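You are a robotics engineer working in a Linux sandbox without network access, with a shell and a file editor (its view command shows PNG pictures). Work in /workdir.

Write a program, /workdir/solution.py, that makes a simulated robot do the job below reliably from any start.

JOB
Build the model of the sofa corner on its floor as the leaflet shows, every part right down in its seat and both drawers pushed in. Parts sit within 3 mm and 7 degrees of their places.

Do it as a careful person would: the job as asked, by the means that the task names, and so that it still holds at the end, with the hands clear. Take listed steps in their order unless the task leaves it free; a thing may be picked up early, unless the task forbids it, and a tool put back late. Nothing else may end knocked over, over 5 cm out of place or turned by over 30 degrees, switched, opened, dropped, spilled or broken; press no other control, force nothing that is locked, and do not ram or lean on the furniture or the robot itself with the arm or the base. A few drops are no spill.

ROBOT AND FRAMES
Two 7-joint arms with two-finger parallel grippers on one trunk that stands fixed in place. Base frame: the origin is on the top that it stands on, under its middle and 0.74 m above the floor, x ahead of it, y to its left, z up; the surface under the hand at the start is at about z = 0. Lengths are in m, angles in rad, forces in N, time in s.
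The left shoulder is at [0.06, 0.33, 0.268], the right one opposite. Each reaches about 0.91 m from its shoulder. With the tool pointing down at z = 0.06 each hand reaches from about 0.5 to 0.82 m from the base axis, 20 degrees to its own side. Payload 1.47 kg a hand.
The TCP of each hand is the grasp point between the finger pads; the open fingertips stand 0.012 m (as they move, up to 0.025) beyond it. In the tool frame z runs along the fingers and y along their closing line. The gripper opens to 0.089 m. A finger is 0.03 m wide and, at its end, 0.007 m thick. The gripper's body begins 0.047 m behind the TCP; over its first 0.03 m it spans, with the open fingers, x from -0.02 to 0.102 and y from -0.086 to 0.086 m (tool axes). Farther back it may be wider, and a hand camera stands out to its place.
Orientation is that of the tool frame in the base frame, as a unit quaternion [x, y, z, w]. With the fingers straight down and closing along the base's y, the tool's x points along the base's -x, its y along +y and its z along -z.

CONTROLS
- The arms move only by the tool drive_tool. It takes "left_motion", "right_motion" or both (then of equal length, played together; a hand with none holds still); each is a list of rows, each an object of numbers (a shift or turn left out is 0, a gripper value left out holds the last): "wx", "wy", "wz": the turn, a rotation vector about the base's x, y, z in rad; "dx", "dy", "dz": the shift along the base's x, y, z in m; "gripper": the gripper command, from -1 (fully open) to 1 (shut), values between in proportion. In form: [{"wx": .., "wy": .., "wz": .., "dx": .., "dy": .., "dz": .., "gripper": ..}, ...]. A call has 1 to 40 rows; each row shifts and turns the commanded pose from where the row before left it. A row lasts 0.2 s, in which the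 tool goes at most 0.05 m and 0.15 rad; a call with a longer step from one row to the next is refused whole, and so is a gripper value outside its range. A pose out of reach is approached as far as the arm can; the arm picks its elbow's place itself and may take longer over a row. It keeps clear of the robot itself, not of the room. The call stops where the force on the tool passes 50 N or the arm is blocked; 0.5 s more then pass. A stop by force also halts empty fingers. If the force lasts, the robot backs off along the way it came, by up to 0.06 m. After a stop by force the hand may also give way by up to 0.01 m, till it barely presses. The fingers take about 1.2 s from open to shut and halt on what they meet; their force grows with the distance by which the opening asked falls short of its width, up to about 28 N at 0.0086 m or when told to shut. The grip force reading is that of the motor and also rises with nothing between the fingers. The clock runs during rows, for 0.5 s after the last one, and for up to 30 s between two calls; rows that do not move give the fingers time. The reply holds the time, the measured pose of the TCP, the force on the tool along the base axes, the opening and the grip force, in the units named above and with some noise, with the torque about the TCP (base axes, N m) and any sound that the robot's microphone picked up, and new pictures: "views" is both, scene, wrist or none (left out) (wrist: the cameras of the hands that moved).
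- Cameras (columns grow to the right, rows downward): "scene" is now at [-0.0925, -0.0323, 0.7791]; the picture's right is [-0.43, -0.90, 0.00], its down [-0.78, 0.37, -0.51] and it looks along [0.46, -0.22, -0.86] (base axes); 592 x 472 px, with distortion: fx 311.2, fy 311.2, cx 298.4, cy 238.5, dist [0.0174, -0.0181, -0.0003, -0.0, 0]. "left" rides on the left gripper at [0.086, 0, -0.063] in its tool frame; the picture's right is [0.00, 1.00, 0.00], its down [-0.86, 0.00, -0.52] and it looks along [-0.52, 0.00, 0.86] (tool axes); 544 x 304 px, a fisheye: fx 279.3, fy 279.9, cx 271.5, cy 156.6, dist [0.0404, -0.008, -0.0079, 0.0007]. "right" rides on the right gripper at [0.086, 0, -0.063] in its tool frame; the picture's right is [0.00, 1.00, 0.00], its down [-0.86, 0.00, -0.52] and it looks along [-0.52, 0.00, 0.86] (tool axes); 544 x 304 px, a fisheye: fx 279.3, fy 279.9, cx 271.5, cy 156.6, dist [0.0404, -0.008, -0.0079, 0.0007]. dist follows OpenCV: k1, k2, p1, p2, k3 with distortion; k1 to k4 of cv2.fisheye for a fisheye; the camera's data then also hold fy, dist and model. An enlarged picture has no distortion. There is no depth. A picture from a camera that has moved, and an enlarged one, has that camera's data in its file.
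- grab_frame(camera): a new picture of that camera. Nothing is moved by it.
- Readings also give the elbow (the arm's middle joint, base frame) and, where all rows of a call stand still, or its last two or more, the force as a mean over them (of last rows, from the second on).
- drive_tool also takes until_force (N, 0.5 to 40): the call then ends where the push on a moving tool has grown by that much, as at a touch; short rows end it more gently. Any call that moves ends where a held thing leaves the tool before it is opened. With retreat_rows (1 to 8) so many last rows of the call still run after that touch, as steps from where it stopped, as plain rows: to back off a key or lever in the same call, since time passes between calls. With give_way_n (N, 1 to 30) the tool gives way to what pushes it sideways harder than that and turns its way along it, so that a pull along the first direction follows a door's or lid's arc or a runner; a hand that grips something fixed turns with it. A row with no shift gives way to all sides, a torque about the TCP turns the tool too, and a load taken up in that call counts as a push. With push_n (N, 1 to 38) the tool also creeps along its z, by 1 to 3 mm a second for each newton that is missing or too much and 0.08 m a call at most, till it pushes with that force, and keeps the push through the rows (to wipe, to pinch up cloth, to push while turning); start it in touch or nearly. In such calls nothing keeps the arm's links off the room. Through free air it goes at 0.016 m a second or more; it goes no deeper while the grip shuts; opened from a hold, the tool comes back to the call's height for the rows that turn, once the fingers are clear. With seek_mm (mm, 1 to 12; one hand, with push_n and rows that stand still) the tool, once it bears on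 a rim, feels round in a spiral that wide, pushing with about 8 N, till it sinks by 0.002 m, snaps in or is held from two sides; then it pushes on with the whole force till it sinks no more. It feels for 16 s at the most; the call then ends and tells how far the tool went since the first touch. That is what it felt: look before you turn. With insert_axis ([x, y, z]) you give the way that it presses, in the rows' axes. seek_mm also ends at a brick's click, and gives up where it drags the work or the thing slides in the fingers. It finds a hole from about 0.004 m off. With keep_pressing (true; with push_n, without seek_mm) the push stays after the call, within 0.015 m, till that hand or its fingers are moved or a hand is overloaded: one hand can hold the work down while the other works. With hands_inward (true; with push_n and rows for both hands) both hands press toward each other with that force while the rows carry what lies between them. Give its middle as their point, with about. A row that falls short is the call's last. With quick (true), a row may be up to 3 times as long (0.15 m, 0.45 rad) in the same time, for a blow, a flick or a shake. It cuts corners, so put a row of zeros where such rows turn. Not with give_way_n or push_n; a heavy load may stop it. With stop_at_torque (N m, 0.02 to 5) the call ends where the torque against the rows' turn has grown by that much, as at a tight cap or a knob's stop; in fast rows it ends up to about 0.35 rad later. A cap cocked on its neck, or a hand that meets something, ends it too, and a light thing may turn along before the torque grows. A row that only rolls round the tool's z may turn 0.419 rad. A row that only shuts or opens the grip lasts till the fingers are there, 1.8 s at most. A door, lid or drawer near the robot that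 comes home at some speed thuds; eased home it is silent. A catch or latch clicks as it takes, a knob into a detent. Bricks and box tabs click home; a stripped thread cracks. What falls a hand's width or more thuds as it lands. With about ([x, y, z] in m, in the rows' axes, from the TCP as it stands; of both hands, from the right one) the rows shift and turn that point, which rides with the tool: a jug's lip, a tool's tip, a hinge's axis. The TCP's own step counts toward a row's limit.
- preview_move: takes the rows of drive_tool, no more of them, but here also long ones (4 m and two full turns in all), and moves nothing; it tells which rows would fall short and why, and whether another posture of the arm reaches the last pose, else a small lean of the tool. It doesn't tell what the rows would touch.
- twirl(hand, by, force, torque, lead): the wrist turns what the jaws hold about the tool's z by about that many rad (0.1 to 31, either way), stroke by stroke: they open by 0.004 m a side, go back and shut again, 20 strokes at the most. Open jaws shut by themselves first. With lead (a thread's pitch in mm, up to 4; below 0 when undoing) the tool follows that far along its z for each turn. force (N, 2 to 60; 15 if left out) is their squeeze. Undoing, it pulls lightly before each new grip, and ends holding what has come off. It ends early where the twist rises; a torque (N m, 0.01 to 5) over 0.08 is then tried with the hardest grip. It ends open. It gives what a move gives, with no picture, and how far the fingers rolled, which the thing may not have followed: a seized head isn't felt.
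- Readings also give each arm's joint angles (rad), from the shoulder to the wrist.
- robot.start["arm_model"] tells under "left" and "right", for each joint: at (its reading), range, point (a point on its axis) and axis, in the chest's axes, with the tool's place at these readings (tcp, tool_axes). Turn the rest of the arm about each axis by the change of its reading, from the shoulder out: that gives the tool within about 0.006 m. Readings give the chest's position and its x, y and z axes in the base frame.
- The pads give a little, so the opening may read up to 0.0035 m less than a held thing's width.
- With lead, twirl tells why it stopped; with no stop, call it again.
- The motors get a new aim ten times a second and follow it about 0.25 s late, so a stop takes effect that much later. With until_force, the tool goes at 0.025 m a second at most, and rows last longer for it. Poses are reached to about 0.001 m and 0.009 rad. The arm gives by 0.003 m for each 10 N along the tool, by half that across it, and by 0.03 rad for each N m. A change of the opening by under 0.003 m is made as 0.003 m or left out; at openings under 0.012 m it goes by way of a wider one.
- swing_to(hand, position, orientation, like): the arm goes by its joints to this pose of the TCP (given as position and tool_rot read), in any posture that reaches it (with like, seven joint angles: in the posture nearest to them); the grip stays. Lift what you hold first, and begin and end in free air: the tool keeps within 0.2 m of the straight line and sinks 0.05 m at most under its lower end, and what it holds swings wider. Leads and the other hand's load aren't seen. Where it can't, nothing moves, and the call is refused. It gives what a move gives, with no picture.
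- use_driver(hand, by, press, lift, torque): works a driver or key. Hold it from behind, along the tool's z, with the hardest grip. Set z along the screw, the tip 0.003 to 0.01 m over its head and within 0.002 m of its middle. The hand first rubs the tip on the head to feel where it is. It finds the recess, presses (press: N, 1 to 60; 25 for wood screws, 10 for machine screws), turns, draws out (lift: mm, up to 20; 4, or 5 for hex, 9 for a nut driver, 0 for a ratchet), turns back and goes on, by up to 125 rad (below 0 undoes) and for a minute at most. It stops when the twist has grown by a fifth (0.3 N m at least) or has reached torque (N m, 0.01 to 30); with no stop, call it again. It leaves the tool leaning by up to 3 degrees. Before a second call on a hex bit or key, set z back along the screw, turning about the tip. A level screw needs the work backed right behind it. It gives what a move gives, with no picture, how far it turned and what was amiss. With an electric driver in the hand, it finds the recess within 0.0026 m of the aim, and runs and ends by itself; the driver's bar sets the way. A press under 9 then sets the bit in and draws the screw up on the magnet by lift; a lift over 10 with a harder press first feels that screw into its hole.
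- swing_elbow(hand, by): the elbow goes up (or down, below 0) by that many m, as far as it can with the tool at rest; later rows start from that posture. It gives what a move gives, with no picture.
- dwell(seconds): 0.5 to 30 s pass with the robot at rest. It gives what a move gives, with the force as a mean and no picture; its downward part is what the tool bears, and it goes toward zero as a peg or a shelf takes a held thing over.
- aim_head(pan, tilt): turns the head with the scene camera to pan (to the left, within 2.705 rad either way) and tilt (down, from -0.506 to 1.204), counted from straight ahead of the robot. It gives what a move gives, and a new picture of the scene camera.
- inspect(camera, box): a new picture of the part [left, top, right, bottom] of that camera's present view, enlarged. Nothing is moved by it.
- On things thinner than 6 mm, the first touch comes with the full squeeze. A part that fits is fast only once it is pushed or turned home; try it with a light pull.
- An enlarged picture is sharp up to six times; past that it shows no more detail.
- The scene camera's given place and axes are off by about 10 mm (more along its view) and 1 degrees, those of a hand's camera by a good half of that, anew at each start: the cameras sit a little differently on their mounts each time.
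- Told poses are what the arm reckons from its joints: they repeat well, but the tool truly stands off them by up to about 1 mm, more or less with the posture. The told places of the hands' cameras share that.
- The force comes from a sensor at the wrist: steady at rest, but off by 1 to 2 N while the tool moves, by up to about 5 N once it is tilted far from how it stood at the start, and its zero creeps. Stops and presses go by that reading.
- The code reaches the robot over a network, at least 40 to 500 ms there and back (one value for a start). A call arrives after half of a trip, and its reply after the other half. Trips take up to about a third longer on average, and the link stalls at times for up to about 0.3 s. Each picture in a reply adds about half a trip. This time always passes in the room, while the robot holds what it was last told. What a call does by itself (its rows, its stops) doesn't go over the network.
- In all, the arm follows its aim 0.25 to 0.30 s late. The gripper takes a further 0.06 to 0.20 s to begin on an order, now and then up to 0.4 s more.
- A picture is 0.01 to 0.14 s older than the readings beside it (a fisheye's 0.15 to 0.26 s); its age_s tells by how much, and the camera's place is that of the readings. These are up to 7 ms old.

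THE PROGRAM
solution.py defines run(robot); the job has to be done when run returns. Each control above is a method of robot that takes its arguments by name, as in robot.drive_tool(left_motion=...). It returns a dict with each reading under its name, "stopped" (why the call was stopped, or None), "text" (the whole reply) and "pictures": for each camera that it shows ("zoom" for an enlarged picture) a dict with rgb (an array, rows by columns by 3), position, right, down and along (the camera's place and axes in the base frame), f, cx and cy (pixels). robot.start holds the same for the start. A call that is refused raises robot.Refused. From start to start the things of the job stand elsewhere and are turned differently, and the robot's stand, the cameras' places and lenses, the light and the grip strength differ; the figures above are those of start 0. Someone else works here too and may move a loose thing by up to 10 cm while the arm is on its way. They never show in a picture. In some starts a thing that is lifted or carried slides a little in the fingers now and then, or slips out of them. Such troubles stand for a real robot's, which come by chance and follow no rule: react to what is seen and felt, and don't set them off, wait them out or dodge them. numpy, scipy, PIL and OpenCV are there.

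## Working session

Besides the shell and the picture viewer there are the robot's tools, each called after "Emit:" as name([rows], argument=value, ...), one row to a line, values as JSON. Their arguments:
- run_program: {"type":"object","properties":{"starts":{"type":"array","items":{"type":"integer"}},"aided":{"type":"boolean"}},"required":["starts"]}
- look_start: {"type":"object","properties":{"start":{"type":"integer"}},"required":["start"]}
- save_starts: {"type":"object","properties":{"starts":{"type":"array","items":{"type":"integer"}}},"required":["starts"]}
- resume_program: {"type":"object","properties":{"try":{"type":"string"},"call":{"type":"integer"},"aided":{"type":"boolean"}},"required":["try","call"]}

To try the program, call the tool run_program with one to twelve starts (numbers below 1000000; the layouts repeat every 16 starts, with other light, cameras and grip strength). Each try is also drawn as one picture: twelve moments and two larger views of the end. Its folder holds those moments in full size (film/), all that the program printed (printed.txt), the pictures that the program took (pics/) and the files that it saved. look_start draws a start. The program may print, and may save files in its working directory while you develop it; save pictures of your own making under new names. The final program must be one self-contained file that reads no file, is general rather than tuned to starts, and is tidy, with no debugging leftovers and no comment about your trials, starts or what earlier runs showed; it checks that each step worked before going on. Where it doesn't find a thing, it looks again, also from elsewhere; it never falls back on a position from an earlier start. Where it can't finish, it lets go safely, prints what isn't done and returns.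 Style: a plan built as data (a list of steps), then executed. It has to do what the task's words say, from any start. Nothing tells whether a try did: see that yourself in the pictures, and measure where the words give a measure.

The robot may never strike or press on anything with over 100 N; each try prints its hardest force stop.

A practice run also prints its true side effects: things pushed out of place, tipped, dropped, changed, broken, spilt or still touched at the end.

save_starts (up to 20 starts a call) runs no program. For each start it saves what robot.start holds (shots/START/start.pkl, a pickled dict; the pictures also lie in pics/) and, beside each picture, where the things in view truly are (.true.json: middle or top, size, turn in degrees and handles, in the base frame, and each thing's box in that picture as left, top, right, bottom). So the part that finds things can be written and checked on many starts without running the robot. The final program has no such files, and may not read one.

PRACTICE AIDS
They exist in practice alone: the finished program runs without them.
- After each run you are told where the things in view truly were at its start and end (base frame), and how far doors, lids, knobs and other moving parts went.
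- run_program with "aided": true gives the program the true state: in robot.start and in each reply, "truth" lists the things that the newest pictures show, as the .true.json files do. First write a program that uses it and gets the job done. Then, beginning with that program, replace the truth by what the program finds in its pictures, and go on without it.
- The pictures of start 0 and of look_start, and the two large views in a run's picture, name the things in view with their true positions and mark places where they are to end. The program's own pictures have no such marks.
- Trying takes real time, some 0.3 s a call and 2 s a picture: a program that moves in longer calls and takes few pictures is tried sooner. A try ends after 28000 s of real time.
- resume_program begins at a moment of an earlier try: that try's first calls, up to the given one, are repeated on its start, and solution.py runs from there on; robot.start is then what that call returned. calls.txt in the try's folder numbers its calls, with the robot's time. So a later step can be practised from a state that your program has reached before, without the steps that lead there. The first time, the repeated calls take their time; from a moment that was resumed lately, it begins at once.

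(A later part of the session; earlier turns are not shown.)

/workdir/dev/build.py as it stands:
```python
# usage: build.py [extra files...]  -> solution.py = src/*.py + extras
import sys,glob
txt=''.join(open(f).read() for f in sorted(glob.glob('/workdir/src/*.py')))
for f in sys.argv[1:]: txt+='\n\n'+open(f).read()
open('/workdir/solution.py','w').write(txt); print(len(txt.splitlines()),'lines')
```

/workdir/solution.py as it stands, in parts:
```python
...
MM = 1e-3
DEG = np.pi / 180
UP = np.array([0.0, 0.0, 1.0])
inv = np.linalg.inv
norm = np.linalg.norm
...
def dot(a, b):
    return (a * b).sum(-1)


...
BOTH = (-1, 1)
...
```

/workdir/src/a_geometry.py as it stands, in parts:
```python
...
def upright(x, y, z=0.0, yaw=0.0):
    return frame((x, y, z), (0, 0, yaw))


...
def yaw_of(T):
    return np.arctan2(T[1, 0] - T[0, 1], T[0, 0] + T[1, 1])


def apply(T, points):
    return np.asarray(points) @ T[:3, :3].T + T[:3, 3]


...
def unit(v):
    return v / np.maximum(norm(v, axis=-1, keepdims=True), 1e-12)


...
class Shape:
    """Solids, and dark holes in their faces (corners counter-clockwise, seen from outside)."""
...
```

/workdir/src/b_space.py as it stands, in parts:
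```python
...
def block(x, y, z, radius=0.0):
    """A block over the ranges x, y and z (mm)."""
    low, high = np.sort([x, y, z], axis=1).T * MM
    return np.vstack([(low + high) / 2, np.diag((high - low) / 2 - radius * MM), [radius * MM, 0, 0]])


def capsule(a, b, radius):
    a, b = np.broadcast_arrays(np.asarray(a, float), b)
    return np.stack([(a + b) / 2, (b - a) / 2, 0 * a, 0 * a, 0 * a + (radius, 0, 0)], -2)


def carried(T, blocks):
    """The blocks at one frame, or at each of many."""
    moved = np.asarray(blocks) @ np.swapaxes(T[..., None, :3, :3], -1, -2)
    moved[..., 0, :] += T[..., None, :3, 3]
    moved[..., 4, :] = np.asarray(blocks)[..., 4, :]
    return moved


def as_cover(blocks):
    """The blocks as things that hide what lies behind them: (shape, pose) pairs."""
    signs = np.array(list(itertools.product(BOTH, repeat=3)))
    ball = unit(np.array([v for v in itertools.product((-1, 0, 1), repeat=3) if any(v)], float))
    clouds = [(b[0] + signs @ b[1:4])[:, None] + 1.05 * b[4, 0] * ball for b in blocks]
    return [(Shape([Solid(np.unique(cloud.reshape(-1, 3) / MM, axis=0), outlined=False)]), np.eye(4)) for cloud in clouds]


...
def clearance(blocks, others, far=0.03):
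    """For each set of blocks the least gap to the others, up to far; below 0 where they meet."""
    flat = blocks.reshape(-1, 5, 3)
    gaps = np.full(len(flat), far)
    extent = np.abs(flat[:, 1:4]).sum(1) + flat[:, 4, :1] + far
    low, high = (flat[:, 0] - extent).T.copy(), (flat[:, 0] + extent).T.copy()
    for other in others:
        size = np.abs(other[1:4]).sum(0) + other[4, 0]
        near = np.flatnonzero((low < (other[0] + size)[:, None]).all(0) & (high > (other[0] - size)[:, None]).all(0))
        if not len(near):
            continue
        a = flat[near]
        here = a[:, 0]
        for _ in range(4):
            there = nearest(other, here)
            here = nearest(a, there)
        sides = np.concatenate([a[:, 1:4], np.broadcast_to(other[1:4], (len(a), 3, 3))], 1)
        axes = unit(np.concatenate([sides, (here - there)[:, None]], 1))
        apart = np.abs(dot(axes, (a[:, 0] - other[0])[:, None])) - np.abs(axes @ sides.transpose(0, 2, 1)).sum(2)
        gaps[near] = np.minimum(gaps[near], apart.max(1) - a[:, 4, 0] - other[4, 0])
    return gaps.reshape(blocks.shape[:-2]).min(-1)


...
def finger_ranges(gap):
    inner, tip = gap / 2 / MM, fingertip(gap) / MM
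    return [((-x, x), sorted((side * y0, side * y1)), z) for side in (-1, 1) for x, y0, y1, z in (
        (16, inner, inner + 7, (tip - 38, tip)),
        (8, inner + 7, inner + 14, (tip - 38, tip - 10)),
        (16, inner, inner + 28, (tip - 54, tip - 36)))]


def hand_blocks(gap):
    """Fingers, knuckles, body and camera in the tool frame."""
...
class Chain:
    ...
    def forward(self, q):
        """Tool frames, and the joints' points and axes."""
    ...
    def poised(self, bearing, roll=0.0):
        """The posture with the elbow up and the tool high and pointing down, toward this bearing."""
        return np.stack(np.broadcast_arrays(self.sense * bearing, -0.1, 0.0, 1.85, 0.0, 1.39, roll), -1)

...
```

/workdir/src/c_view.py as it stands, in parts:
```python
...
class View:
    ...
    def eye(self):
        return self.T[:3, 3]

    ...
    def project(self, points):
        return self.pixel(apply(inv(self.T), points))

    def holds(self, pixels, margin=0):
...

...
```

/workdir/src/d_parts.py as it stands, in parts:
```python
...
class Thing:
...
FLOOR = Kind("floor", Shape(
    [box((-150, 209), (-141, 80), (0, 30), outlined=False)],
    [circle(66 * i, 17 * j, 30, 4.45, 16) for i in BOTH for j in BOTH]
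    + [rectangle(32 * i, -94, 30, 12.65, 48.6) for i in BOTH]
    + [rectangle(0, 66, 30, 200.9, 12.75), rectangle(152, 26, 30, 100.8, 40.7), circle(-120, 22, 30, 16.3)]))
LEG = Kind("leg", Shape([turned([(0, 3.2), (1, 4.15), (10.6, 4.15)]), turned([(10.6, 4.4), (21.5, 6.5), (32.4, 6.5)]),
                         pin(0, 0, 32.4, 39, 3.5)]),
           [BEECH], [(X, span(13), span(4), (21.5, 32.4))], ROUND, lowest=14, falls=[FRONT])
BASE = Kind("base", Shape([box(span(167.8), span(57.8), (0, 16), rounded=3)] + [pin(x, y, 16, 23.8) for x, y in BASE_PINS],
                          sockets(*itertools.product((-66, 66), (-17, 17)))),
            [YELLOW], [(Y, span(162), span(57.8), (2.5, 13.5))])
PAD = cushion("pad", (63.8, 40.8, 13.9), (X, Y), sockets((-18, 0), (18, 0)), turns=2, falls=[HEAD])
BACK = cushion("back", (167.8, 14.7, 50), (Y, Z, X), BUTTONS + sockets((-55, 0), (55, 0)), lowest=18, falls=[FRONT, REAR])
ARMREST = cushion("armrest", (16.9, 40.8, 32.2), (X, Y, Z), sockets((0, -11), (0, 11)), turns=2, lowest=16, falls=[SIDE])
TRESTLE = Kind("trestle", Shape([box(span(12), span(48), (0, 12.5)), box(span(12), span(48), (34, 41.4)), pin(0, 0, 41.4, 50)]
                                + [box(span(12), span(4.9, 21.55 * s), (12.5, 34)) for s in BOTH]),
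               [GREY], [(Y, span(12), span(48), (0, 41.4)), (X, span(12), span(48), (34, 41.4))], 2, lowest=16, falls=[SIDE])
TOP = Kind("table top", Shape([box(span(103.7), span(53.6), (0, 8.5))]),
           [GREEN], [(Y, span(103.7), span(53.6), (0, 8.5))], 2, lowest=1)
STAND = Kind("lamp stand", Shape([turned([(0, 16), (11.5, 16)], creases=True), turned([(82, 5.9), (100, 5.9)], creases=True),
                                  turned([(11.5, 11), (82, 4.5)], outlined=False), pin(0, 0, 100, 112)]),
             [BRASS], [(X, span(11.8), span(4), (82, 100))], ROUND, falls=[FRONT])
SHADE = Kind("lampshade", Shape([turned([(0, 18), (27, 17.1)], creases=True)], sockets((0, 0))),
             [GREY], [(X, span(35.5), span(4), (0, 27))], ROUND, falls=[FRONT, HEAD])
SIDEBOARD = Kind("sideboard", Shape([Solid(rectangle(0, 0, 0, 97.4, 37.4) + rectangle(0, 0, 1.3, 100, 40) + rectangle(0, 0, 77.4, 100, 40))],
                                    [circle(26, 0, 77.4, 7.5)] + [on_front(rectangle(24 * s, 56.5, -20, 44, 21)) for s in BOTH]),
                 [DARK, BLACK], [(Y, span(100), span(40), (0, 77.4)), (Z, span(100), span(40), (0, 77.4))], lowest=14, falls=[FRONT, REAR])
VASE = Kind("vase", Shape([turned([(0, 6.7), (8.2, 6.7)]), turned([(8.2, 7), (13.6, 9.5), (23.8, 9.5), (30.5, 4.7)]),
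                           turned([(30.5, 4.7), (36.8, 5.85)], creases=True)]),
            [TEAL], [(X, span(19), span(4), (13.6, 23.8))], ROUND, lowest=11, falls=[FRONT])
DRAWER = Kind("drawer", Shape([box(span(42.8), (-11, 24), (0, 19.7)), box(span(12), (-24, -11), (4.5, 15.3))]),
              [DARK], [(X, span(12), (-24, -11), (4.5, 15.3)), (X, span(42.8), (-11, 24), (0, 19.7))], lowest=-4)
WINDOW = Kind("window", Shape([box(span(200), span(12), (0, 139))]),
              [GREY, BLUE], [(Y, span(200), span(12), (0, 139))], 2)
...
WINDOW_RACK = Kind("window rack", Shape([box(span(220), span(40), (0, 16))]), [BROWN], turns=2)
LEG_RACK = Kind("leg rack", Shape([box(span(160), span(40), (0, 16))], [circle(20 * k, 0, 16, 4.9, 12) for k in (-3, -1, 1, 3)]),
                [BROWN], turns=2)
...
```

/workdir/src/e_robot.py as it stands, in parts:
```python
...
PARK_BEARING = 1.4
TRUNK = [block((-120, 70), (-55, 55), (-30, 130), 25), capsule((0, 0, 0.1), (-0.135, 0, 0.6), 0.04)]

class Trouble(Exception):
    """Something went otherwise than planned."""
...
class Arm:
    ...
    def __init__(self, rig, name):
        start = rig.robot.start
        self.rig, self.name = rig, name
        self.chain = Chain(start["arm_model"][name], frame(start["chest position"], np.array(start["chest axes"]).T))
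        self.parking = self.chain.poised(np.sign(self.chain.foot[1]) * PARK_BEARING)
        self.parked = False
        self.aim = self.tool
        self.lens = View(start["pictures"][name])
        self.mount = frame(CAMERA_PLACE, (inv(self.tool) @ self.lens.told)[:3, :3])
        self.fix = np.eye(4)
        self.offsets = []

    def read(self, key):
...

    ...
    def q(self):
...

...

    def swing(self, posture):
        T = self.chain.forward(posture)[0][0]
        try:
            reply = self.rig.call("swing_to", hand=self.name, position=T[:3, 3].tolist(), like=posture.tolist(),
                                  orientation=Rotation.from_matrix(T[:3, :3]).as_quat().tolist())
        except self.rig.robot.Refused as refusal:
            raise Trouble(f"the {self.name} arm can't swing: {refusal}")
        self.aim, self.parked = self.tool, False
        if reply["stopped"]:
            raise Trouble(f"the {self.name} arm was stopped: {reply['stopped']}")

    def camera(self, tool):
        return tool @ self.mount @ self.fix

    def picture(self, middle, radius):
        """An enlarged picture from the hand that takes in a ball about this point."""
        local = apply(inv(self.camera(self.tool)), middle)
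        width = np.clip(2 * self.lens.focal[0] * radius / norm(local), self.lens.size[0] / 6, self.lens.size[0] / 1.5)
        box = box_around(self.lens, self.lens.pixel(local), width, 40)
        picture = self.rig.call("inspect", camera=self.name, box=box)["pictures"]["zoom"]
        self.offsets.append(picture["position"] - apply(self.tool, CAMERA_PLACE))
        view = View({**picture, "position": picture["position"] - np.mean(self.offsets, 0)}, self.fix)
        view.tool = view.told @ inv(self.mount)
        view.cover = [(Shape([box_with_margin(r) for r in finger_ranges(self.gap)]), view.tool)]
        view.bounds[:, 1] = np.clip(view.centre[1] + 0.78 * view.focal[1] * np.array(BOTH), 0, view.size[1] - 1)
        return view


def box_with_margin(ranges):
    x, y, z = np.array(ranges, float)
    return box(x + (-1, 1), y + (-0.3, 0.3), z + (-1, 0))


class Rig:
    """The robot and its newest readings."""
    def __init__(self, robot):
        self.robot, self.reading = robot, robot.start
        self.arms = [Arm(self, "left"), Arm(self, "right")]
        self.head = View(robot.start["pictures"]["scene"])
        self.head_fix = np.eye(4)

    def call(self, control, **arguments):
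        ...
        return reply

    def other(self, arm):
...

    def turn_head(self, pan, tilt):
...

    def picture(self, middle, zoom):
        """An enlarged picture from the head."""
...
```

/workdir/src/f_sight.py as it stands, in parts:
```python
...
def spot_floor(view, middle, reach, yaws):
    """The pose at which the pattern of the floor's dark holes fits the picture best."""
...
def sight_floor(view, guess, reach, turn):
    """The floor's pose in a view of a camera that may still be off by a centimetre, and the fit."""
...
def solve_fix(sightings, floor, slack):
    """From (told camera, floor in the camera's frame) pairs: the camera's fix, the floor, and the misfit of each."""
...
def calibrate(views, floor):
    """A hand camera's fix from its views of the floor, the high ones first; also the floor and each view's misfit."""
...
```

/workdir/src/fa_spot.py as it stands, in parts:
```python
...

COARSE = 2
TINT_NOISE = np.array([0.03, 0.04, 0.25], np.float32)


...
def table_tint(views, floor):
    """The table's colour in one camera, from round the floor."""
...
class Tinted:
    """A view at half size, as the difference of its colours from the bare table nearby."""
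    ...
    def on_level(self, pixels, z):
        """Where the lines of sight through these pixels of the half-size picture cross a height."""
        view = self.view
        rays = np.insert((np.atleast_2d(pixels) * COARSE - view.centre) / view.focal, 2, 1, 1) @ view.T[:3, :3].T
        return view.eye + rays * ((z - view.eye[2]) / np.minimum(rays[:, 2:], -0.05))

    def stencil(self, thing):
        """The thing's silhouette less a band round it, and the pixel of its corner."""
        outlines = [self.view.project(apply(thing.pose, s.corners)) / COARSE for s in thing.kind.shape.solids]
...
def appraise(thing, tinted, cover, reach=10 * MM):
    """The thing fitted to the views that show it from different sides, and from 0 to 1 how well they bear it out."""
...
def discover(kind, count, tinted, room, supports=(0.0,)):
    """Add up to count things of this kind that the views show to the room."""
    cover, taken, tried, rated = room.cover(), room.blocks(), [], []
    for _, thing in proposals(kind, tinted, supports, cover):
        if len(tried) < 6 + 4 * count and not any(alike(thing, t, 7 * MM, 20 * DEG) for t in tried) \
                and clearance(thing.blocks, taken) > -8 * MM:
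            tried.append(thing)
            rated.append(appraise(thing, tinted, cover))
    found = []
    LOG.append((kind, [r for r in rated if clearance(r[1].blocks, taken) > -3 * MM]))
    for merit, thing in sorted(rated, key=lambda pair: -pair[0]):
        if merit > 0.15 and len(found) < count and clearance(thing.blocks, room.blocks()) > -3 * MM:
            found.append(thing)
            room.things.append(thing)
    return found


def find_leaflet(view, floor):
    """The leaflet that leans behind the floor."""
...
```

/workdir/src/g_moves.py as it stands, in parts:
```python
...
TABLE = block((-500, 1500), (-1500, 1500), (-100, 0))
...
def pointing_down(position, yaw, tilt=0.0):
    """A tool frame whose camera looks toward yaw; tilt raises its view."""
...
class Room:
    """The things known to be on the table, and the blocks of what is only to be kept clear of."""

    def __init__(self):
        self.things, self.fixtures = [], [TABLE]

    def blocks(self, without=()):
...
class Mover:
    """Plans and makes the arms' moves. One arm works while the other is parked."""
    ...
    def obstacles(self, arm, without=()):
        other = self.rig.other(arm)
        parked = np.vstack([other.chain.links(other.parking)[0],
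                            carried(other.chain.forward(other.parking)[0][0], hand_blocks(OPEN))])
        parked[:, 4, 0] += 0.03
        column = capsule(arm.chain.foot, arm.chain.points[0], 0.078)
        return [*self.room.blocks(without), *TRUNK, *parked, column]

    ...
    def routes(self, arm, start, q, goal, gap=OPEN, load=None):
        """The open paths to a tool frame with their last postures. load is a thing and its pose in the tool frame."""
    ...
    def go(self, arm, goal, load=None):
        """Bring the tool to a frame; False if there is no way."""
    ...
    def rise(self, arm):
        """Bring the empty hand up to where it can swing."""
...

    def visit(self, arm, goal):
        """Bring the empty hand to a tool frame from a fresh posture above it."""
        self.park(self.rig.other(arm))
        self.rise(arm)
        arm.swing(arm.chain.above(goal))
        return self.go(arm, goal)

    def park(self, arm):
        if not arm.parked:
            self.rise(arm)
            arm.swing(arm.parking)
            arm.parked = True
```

View /workdir/pics/m.png

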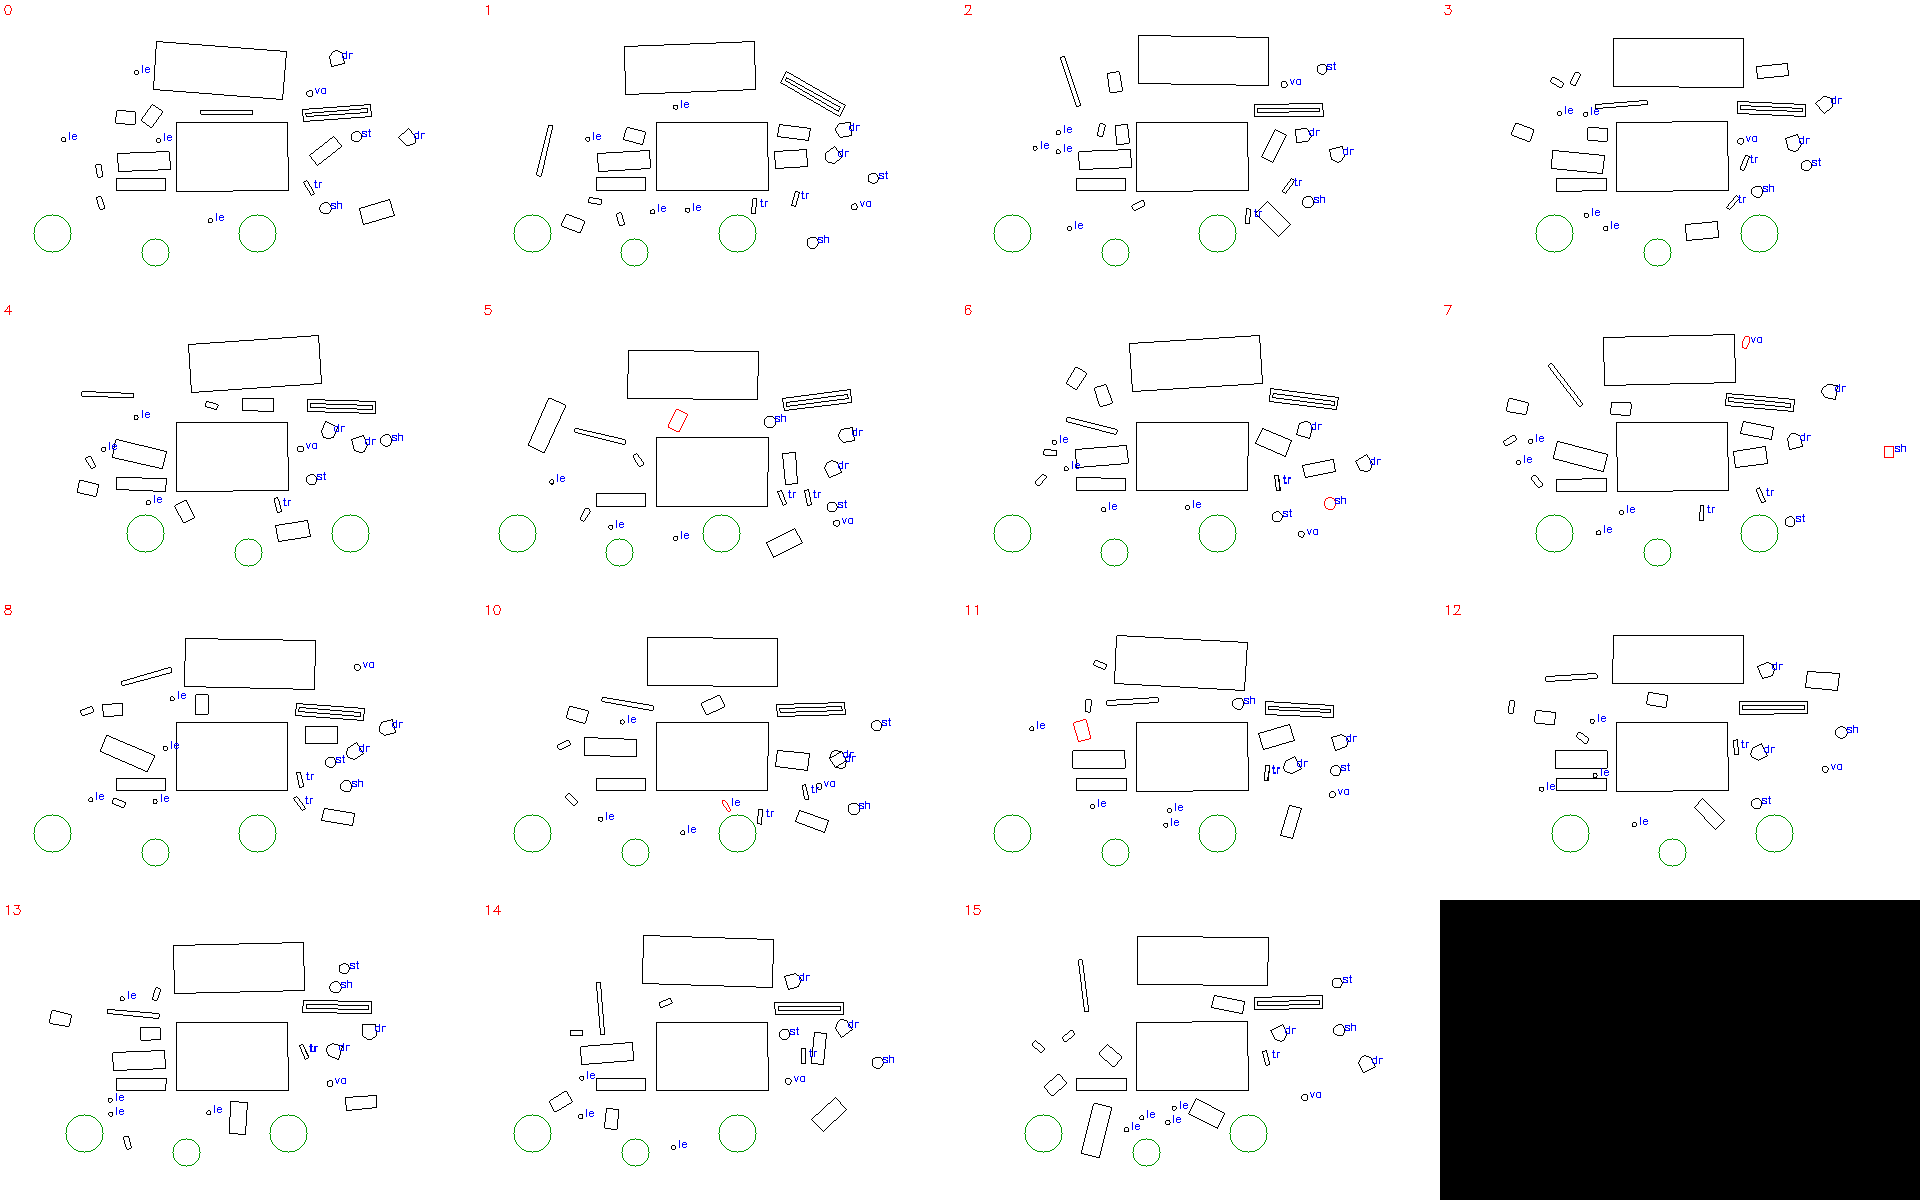

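```bash
cd /workdir && python - <<'E'
s=open('src/b_space.py').read()
s=s.replace('''        gaps[near] = np.minimum(gaps[near], apart.max(1) - a[:, 4, 0] - other[4, 0])''','''        apart = np.where(dot(axes, axes) > 0.5, apart, -far).max(1)
        gaps[near] = np.minimum(gaps[near], apart - a[:, 4, 0] - other[4, 0])''')
s=s.replace("axes = unit(np.concatenate([sides, (here - there)[:, None]], 1))","axes = unit(np.concatenate([sides, (here - there)[:, None]], 1).round(7))")
open('src/b_space.py','w').write(s)

s=open('src/e_robot.py').read()
a=s.index("    def swing(self"); b=s.index("    def camera(self")
s=s[:a]+'''    def swing(self, posture, splits=2):
        """Go to a posture by the joints, in shorter swings where the robot finds no way for a long one."""
        T = self.chain.forward(posture)[0][0]
        self.parked = False
        try:
            stopped = self.rig.call("swing_to", hand=self.name, position=T[:3, 3].tolist(), like=posture.tolist(),
                                    orientation=Rotation.from_matrix(T[:3, :3]).as_quat().tolist())["stopped"]
        except self.rig.robot.Refused as refusal:
            if not splits:
                raise Trouble(f"the {self.name} arm can't swing: {refusal}")
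            self.swing(self.chain.poised((self.q[0] + posture[0]) / 2 * self.chain.sense, (self.q[6] + posture[6]) / 2), splits - 1)
            return self.swing(posture, splits - 1)
        self.aim = self.tool
        if stopped:
            raise Trouble(f"the {self.name} arm was stopped: {stopped}")

'''+s[b:]
s=s.replace('''        view.cover = [(Shape([box_with_margin(r) for r in finger_ranges(self.gap)]), view.tool)]
        view.bounds[:, 1] = np.clip(view.centre[1] + 0.78 * view.focal[1] * np.array(BOTH), 0, view.size[1] - 1)
''','''        view.cover = [(Shape([box_with_margin(r) for r in finger_ranges(self.gap)]), view.tool)]
        view.bounds[:, 1] = np.clip(view.centre[1] + view.focal[1] * np.array((-0.78, 0.68)), 0, view.size[1] - 1)
''')
s=s.replace("TRUNK = [block((-120, 70), (-55, 55), (-30, 130), 25), ","TRUNK = [capsule((0, 0, -0.05), (0, 0, 0.08), 0.052), block((-120, 66), (-26, 26), (40, 130), 5),\n         ")
s=s.replace('''        self.fix = np.eye(4)
        self.offsets = []''','''        self.fix, self.table_tint = np.eye(4), None
        self.offsets = []''')
s=s.replace("        self.head_fix = np.eye(4)\n","        self.head_fix, self.table_tint = np.eye(4), None\n")
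open('src/e_robot.py','w').write(s)

s=open('src/fa_spot.py').read()
s=s.replace('''            rated.append(appraise(thing, tinted, cover))
''','''            merit, thing = appraise(thing, tinted, cover)
            remote = norm(thing.middle - room.floor.pose[:3, 3]) > KIT_REACH
            rated.append((merit * (1.0 if thing.pose[2, 2] > 0.9 else 0.72) * (0.4 if remote else 1.0), thing))
''')
s=s.replace("COARSE = 2\n","COARSE = 2\nKIT_REACH = 0.68      # what lies farther from the floor than this is more likely somebody else's\n")
open('src/fa_spot.py','w').write(s)

s=open('src/g_moves.py').read()
s=s.replace('''    def __init__(self):
        self.things, self.fixtures = [], [TABLE]
''','''    def __init__(self, rig):
        self.things, self.fixtures = [], [TABLE, *TRUNK]
        self.fixtures += [capsule(arm.chain.foot, arm.chain.points[0], 0.058) for arm in rig.arms]

    def of(self, kind):
        return [thing for thing in self.things if thing.kind is kind]

    @property
    def floor(self):
        return self.of(FLOOR)[0]
''')
s=s.replace('''        column = capsule(arm.chain.foot, arm.chain.points[0], 0.078)
        return [*self.room.blocks(without), *TRUNK, *parked, column]''','''        column = capsule(arm.chain.foot + 0.07 * UP, arm.chain.points[0], 0.07)
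        return [*self.room.blocks(without), *parked, column]''')
open('src/g_moves.py','w').write(s)
E
cat > src/h_survey.py <<'E'


# ---------------------------------------------------------------------------
# Looking round the table
# ---------------------------------------------------------------------------

STOCK = {WINDOW: 1, BASE: 1, BACK: 1, SIDEBOARD: 1, LEG_RACK: 1, TOP: 1, PAD: 2, ARMREST: 2, DRAWER: 2,
         STAND: 1, VASE: 1, SHADE: 1, TRESTLE: 2, LEG: 4}
HEAD_TILT = 1.04
UNKNOWN_HEIGHT = 160    # mm: how tall things are taken to be until they are known
CALIBRATION_VIEWS = ((0.22, -2.4), (0.23, -0.3), (0.22, 1.8), (0.13, 0.8), (0.13, -1.3), (0.12, -2.6))   # height, yaw


class Surveyor:
    """Finds out what stands where."""

    def __init__(self, rig, room, mover):
        self.rig, self.room, self.mover = rig, room, mover

    def find_floor(self):
        """Find the floor and the leaflet behind it with the head camera."""
        self.mover.park_both()
        for pan in (0.0, -0.5, 0.5):
            view = self.rig.turn_head(pan, HEAD_TILT)
            guess = spot_floor(view, (0.35, 0), np.array([0.25, 0.55]), np.arange(0, 360, 3) * DEG)
            pose, found = sight_floor(self.rig.picture(apply(guess, FLOOR.shape.middle), 2.5), guess, 0.02, 4 * DEG)
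            if found.match > 0.7:
                self.room.things.append(Thing(FLOOR, upright(*guess[:2, 3], 0, yaw_of(pose))))
                self.room.things.append(find_leaflet(view, self.room.floor.pose)[0])
                return
        raise Trouble("the model's floor is not to be seen")

    def calibrate_hands(self):
        """Set both hand cameras right by views of the floor from several sides."""
        floor, height = self.room.floor, (0, UNKNOWN_HEIGHT)
        (left, front, _), (right, rear, _) = FLOOR.shape.low / MM, FLOOR.shape.high / MM
        unknown = list(carried(floor.pose, [block((-900, left), (-400, 400), height), block((right, 900), (-400, 400), height),
                                            block((left, right), (rear, 400), height), block((left, right), (-400, front), height)]))
        self.room.fixtures += unknown
        for arm in sorted(self.rig.arms, key=lambda a: -norm(a.chain.foot - floor.middle)):
            side, views = np.sign(arm.chain.foot[1]), []
            for z, yaw in CALIBRATION_VIEWS:
                for x, more in ((0, 0), (-50, 0), (-100, 0), (-100, 0.05), (-150, 0.05)):
                    place = apply(floor.pose, np.array((side * x, -10, 0)) * MM) + (z + more) * UP
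                    if self.mover.visit(arm, pointing_down(place, side * yaw)):
                        views.append(arm.wide_picture())
                        break
            fix, pose, misfits = calibrate(views, floor.pose)
            print(arm.name, len(views), np.round(np.array(misfits) * 1e3, 2))
            if len(misfits) < 3 or np.median(misfits) > 1 * MM:
                print(f"The {arm.name} hand's camera could not be set right; that hand stays idle.")
                continue
            arm.fix, floor.pose, arm.table_tint = fix, pose, table_tint(views, pose)
        del self.room.fixtures[-len(unknown):]

    def calibrate_head(self):
        self.mover.park_both()
        floor, views, sightings = self.room.floor, [], []
        for pan in (0.4, 0.0, -0.4):
            self.rig.turn_head(pan + np.arctan2(floor.middle[1], floor.middle[0] + 0.1), HEAD_TILT)
            views.append(self.rig.picture(floor.middle, 3))
            pose, found = sight_floor(views[-1], floor.pose, 0.04, 4 * DEG)
            if found.match > 0.7:
                sightings.append((views[-1].told, inv(views[-1].T) @ pose))
        if sightings:
            self.rig.head_fix = solve_fix(sightings, floor.pose, np.array([0.01] * 3 + [0.015] * 3 + [1e-5] * 3))[0]
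        self.rig.table_tint = table_tint(views, floor.pose)

    def robot_cover(self, looking=None):
        """The robot's own links, as they hide the table from the head or from this arm's hand."""
        blocks = list(TRUNK)
        for arm in self.rig.arms:
            links, hand = arm.chain.links(arm.q)[0], carried(arm.tool, hand_blocks(arm.gap))
            blocks += [*links[:4], hand[6]] if arm is looking else [*links, *hand]
        return as_cover(blocks)

    def head_views(self, places):
        self.mover.park_both()
        found, cover = [], self.robot_cover()
        for place in places:
            if not self.rig.head.holds(self.rig.head.project(np.array(place)), 110) or not found:
                self.rig.turn_head(float(np.arctan2(place[1], place[0] + 0.1)), HEAD_TILT)
            view = self.rig.picture(np.array(place), 3)
            view.cover = cover
            found.append(Tinted(view, self.rig.table_tint))
        return found

    def hand_view(self, arm):
        view = arm.wide_picture()
        view.cover += self.robot_cover(arm)
        return Tinted(view, arm.table_tint)

    def views_all_round(self, offset=0.0):
        """Views of the whole table from the head and from both hands; offset shifts the hands' viewpoints."""
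        middle = self.room.floor.middle
        found = self.head_views([(x, middle[1] + y, 0) for y in (0.45, 0.15, -0.15, -0.45) for x in (0.18, 0.48)])
        for arm in self.mover.working_arms:
            for count, bearing in enumerate(np.arange(-1.4, 1.41, 0.35) + offset):
                above = arm.chain.forward(arm.chain.poised(bearing))[0][0][:3, 3]
                if abs(above[1] - middle[1]) < KIT_REACH + 0.05 and above[1] * np.sign(arm.chain.foot[1]) > -0.1:
                    inward = pointing_down(above, bearing + np.pi + 0.35 * (-1) ** count, -0.1)
                    outward = pointing_down(above, bearing, -0.2)
                    for tool in (inward, outward)[:2 - count % 2]:
                        if self.mover.visit(arm, tool):
                            found.append(self.hand_view(arm))
        return found

    def missing(self):
        return {kind: count - len(self.room.of(kind)) for kind, count in STOCK.items() if count > len(self.room.of(kind))}

    def take_stock(self):
        """Find all parts of the kit, looking again from elsewhere for those not seen at first."""
        tinted = []
        for offset in (0.0, 0.17):
            if self.missing():
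                tinted += self.views_all_round(offset)
            for kind, count in self.missing().items():
                for thing in discover(kind, count, tinted, self.room):
                    if kind is WINDOW:
                        self.room.things.append(Thing(WINDOW_RACK, thing.pose @ inv(WINDOW.rests[0])))
        return tinted
E
python - <<'E'
s=open('/workdir/src/e_robot.py').read()
s=s.replace('''def box_with_margin''','''    def wide_picture(self):
        return self.picture(apply(self.camera(self.tool), (0, 0, 0.4)), 1.0)


def box_with_margin''').replace("        return view\n\n\n    def wide","        return view\n\n    def wide")
open('/workdir/src/e_robot.py','w').write(s)
s=open('/workdir/src/g_moves.py').read()
a=s.index("    def visit(self")
s=s[:a]+'''    def visit(self, arm, goal):
        """Bring the empty hand to a tool frame from a fresh posture above it; False if there is no way."""
        above = arm.chain.above(goal)
        if not self.routes(arm, arm.chain.forward(above)[0][0], above, goal):
            return False
        self.park(self.rig.other(arm))
        self.rise(arm)
        arm.swing(above)
        return self.go(arm, goal)

    def park(self, arm):
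        if not arm.parked:
            self.rise(arm)
            arm.swing(arm.parking)
            arm.parked = True

    def park_both(self):
        """Park first the arm that has less far to go."""
        for arm in sorted(self.rig.arms, key=lambda a: abs(a.q[0] - a.parking[0])):
            self.park(arm)

    @property
    def working_arms(self):
        return [arm for arm in self.rig.arms if arm.table_tint is not None]
'''
open('/workdir/src/g_moves.py','w').write(s)
E
cat > dev/x5.py <<'E'
import pickle,time
LOG=[]
def run(robot):
    t0=time.time()
    rig=Rig(robot); room=Room(rig); mv=Mover(rig,room); sv=Surveyor(rig,room,mv)
    sv.find_floor(); sv.calibrate_hands(); sv.calibrate_head()
    T=sv.take_stock()
    print('missing',{k.name:c for k,c in sv.missing().items()},len(T),'views',round(time.time()-t0),'s')
    pickle.dump(dict(room=[(t.kind.name,t.pose) for t in room.things],tint=[rig.table_tint]+[a.table_tint for a in rig.arms],
      views=[dict({n:x for n,x in t.view.__dict__.items() if n not in('cover','_smooth')},cover=[([s.corners for s in sh.solids],P) for sh,P in t.view.cover]) for t in T]),open('survey2.pkl','wb'))
E
python dev/build.py dev/x5.py
```

```text
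1389 lines
```

Emit:
run_program(starts=[5,9], aided=true)

```text
start 5: the program ran to its end; ended at 196 s after 145 calls; force stops 0; side effects: none; picture: runs/017_start5/film.png
truly, at the start (base frame, m): model sofa leg middle [0.227, 0.218, 0.02], turned -65.0 degrees; model sofa leg middle [0.112, -0.18, 0.02], turned 147.0 degrees; model sofa leg middle [0.046, -0.182, 0.02], turned -52.0 degrees; model sofa base middle [0.413, 0.233, 0.012], turned 156.0 degrees; model seat pad middle [0.426, -0.187, 0.007], turned 154.0 degrees; model armrest middle [0.122, 0.11, 0.016], turned 60.0 degrees; model seat pad middle [0.248, 0.021, 0.007], turned -133.0 degrees; model armrest middle [0.299, -0.061, 0.016], turned -56.0 degrees; model sofa back middle [0.376, 0.062, 0.025], turned -104.0 degrees; model table trestle middle [0.177, -0.526, 0.025], turned -68.0 degrees; model table trestle middle [0.177, -0.609, 0.025], turned -79.0 degrees; model table top middle [0.032, -0.531, 0.005], turned -64.0 degrees; model lamp stand middle [0.147, -0.687, 0.056], turned 134.0 degrees; model lampshade middle [0.421, -0.486, 0.014], turned -96.0 degrees; model sideboard middle [0.27, -0.552, 0.039], turned -176.0 degrees; model drawer middle [0.271, -0.687, 0.01], turned 113.0 degrees
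truly, at the end (base frame, m): model sofa leg middle [0.227, 0.218, 0.02], turned -65.0 degrees; model sofa leg middle [0.112, -0.18, 0.02], turned 147.0 degrees; model sofa leg middle [0.046, -0.182, 0.02], turned -52.0 degrees; model sofa leg middle [0.082, 0.027, 0.02], turned 98.0 degrees; model sofa base middle [0.413, 0.233, 0.012], turned 156.0 degrees; model seat pad middle [0.426, -0.187, 0.007], turned 154.0 degrees; model armrest middle [0.122, 0.11, 0.016], turned 60.0 degrees; model seat pad middle [0.248, 0.021, 0.007], turned -133.0 degrees; model armrest middle [0.299, -0.061, 0.016], turned -56.0 degrees; model sofa back middle [0.376, 0.062, 0.025], turned -104.0 degrees; model table trestle middle [0.177, -0.526, 0.025], turned -68.0 degrees; model table top middle [0.032, -0.531, 0.005], turned -64.0 degrees; model lamp stand middle [0.147, -0.687, 0.056], turned 134.0 degrees; model lampshade middle [0.421, -0.486, 0.014], turned -96.0 degrees; model sideboard middle [0.27, -0.552, 0.039], turned -176.0 degrees; model drawer middle [0.271, -0.687, 0.01], turned 113.0 degrees
left 6 [0.48 0.31 0.33 0.23 0.31 0.4 ]
right 6 [0.29 0.16 0.24 0.17 0.15 0.17]
missing {} 20 views 141 s

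start 9: the program ran to its end; ended at 195 s after 147 calls; force stops 0; side effects: none; picture: runs/017_start9/film.png
truly, at the start (base frame, m): model sofa leg middle [0.329, 0.267, 0.02], turned 59.0 degrees; model sofa leg middle [0.42, 0.169, 0.02], turned -47.0 degrees; model sofa leg middle [0.562, -0.009, 0.02], turned 165.0 degrees; model sofa base middle [0.308, 0.044, 0.012], turned -94.0 degrees; model seat pad middle [0.391, 0.004, 0.007], turned -101.0 degrees; model armrest middle [0.561, 0.049, 0.016], turned -137.0 degrees; model seat pad middle [0.438, 0.246, 0.007], turned -152.0 degrees; model armrest middle [0.392, 0.089, 0.016], turned 70.0 degrees; model sofa back middle [0.469, 0.037, 0.025], turned -89.0 degrees; model table trestle middle [0.279, -0.457, 0.025], turned -95.0 degrees; model table trestle middle [0.259, -0.531, 0.025], turned -80.0 degrees; model table top middle [0.072, -0.54, 0.005], turned -60.0 degrees; model lamp stand middle [0.245, -0.687, 0.056], turned 173.0 degrees; model lampshade middle [0.213, -0.583, 0.014], turned -74.0 degrees; model sideboard middle [0.39, -0.513, 0.039], turned -90.0 degrees; model drawer middle [0.571, -0.602, 0.01], turned 32.0 degrees
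truly, at the end (base frame, m): model sofa leg middle [0.035, -0.118, 0.02], turned -170.0 degrees; model sofa leg middle [0.329, 0.267, 0.02], turned 59.0 degrees; model sofa leg middle [0.42, 0.169, 0.02], turned -47.0 degrees; model sofa leg middle [0.562, -0.009, 0.02], turned 165.0 degrees; model sofa base middle [0.308, 0.044, 0.012], turned -94.0 degrees; model seat pad middle [0.391, 0.004, 0.007], turned -101.0 degrees; model armrest middle [0.561, 0.049, 0.016], turned -137.0 degrees; model seat pad middle [0.438, 0.246, 0.007], turned -152.0 degrees; model armrest middle [0.392, 0.089, 0.016], turned 70.0 degrees; model sofa back middle [0.469, 0.037, 0.025], turned -89.0 degrees; model table trestle middle [0.279, -0.457, 0.025], turned -95.0 degrees; model table trestle middle [0.259, -0.531, 0.025], turned -80.0 degrees; model table top middle [0.072, -0.54, 0.005], turned -60.0 degrees; model lamp stand middle [0.245, -0.687, 0.056], turned 173.0 degrees; model lampshade middle [0.213, -0.583, 0.014], turned -74.0 degrees; model sideboard middle [0.39, -0.513, 0.039], turned -90.0 degrees
left 6 [0.57 0.37 0.28 0.41 0.25 0.2 ]
right 6 [0.45 0.36 0.24 0.33 0.15 0.35]
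missing {} 20 views 138 s
```

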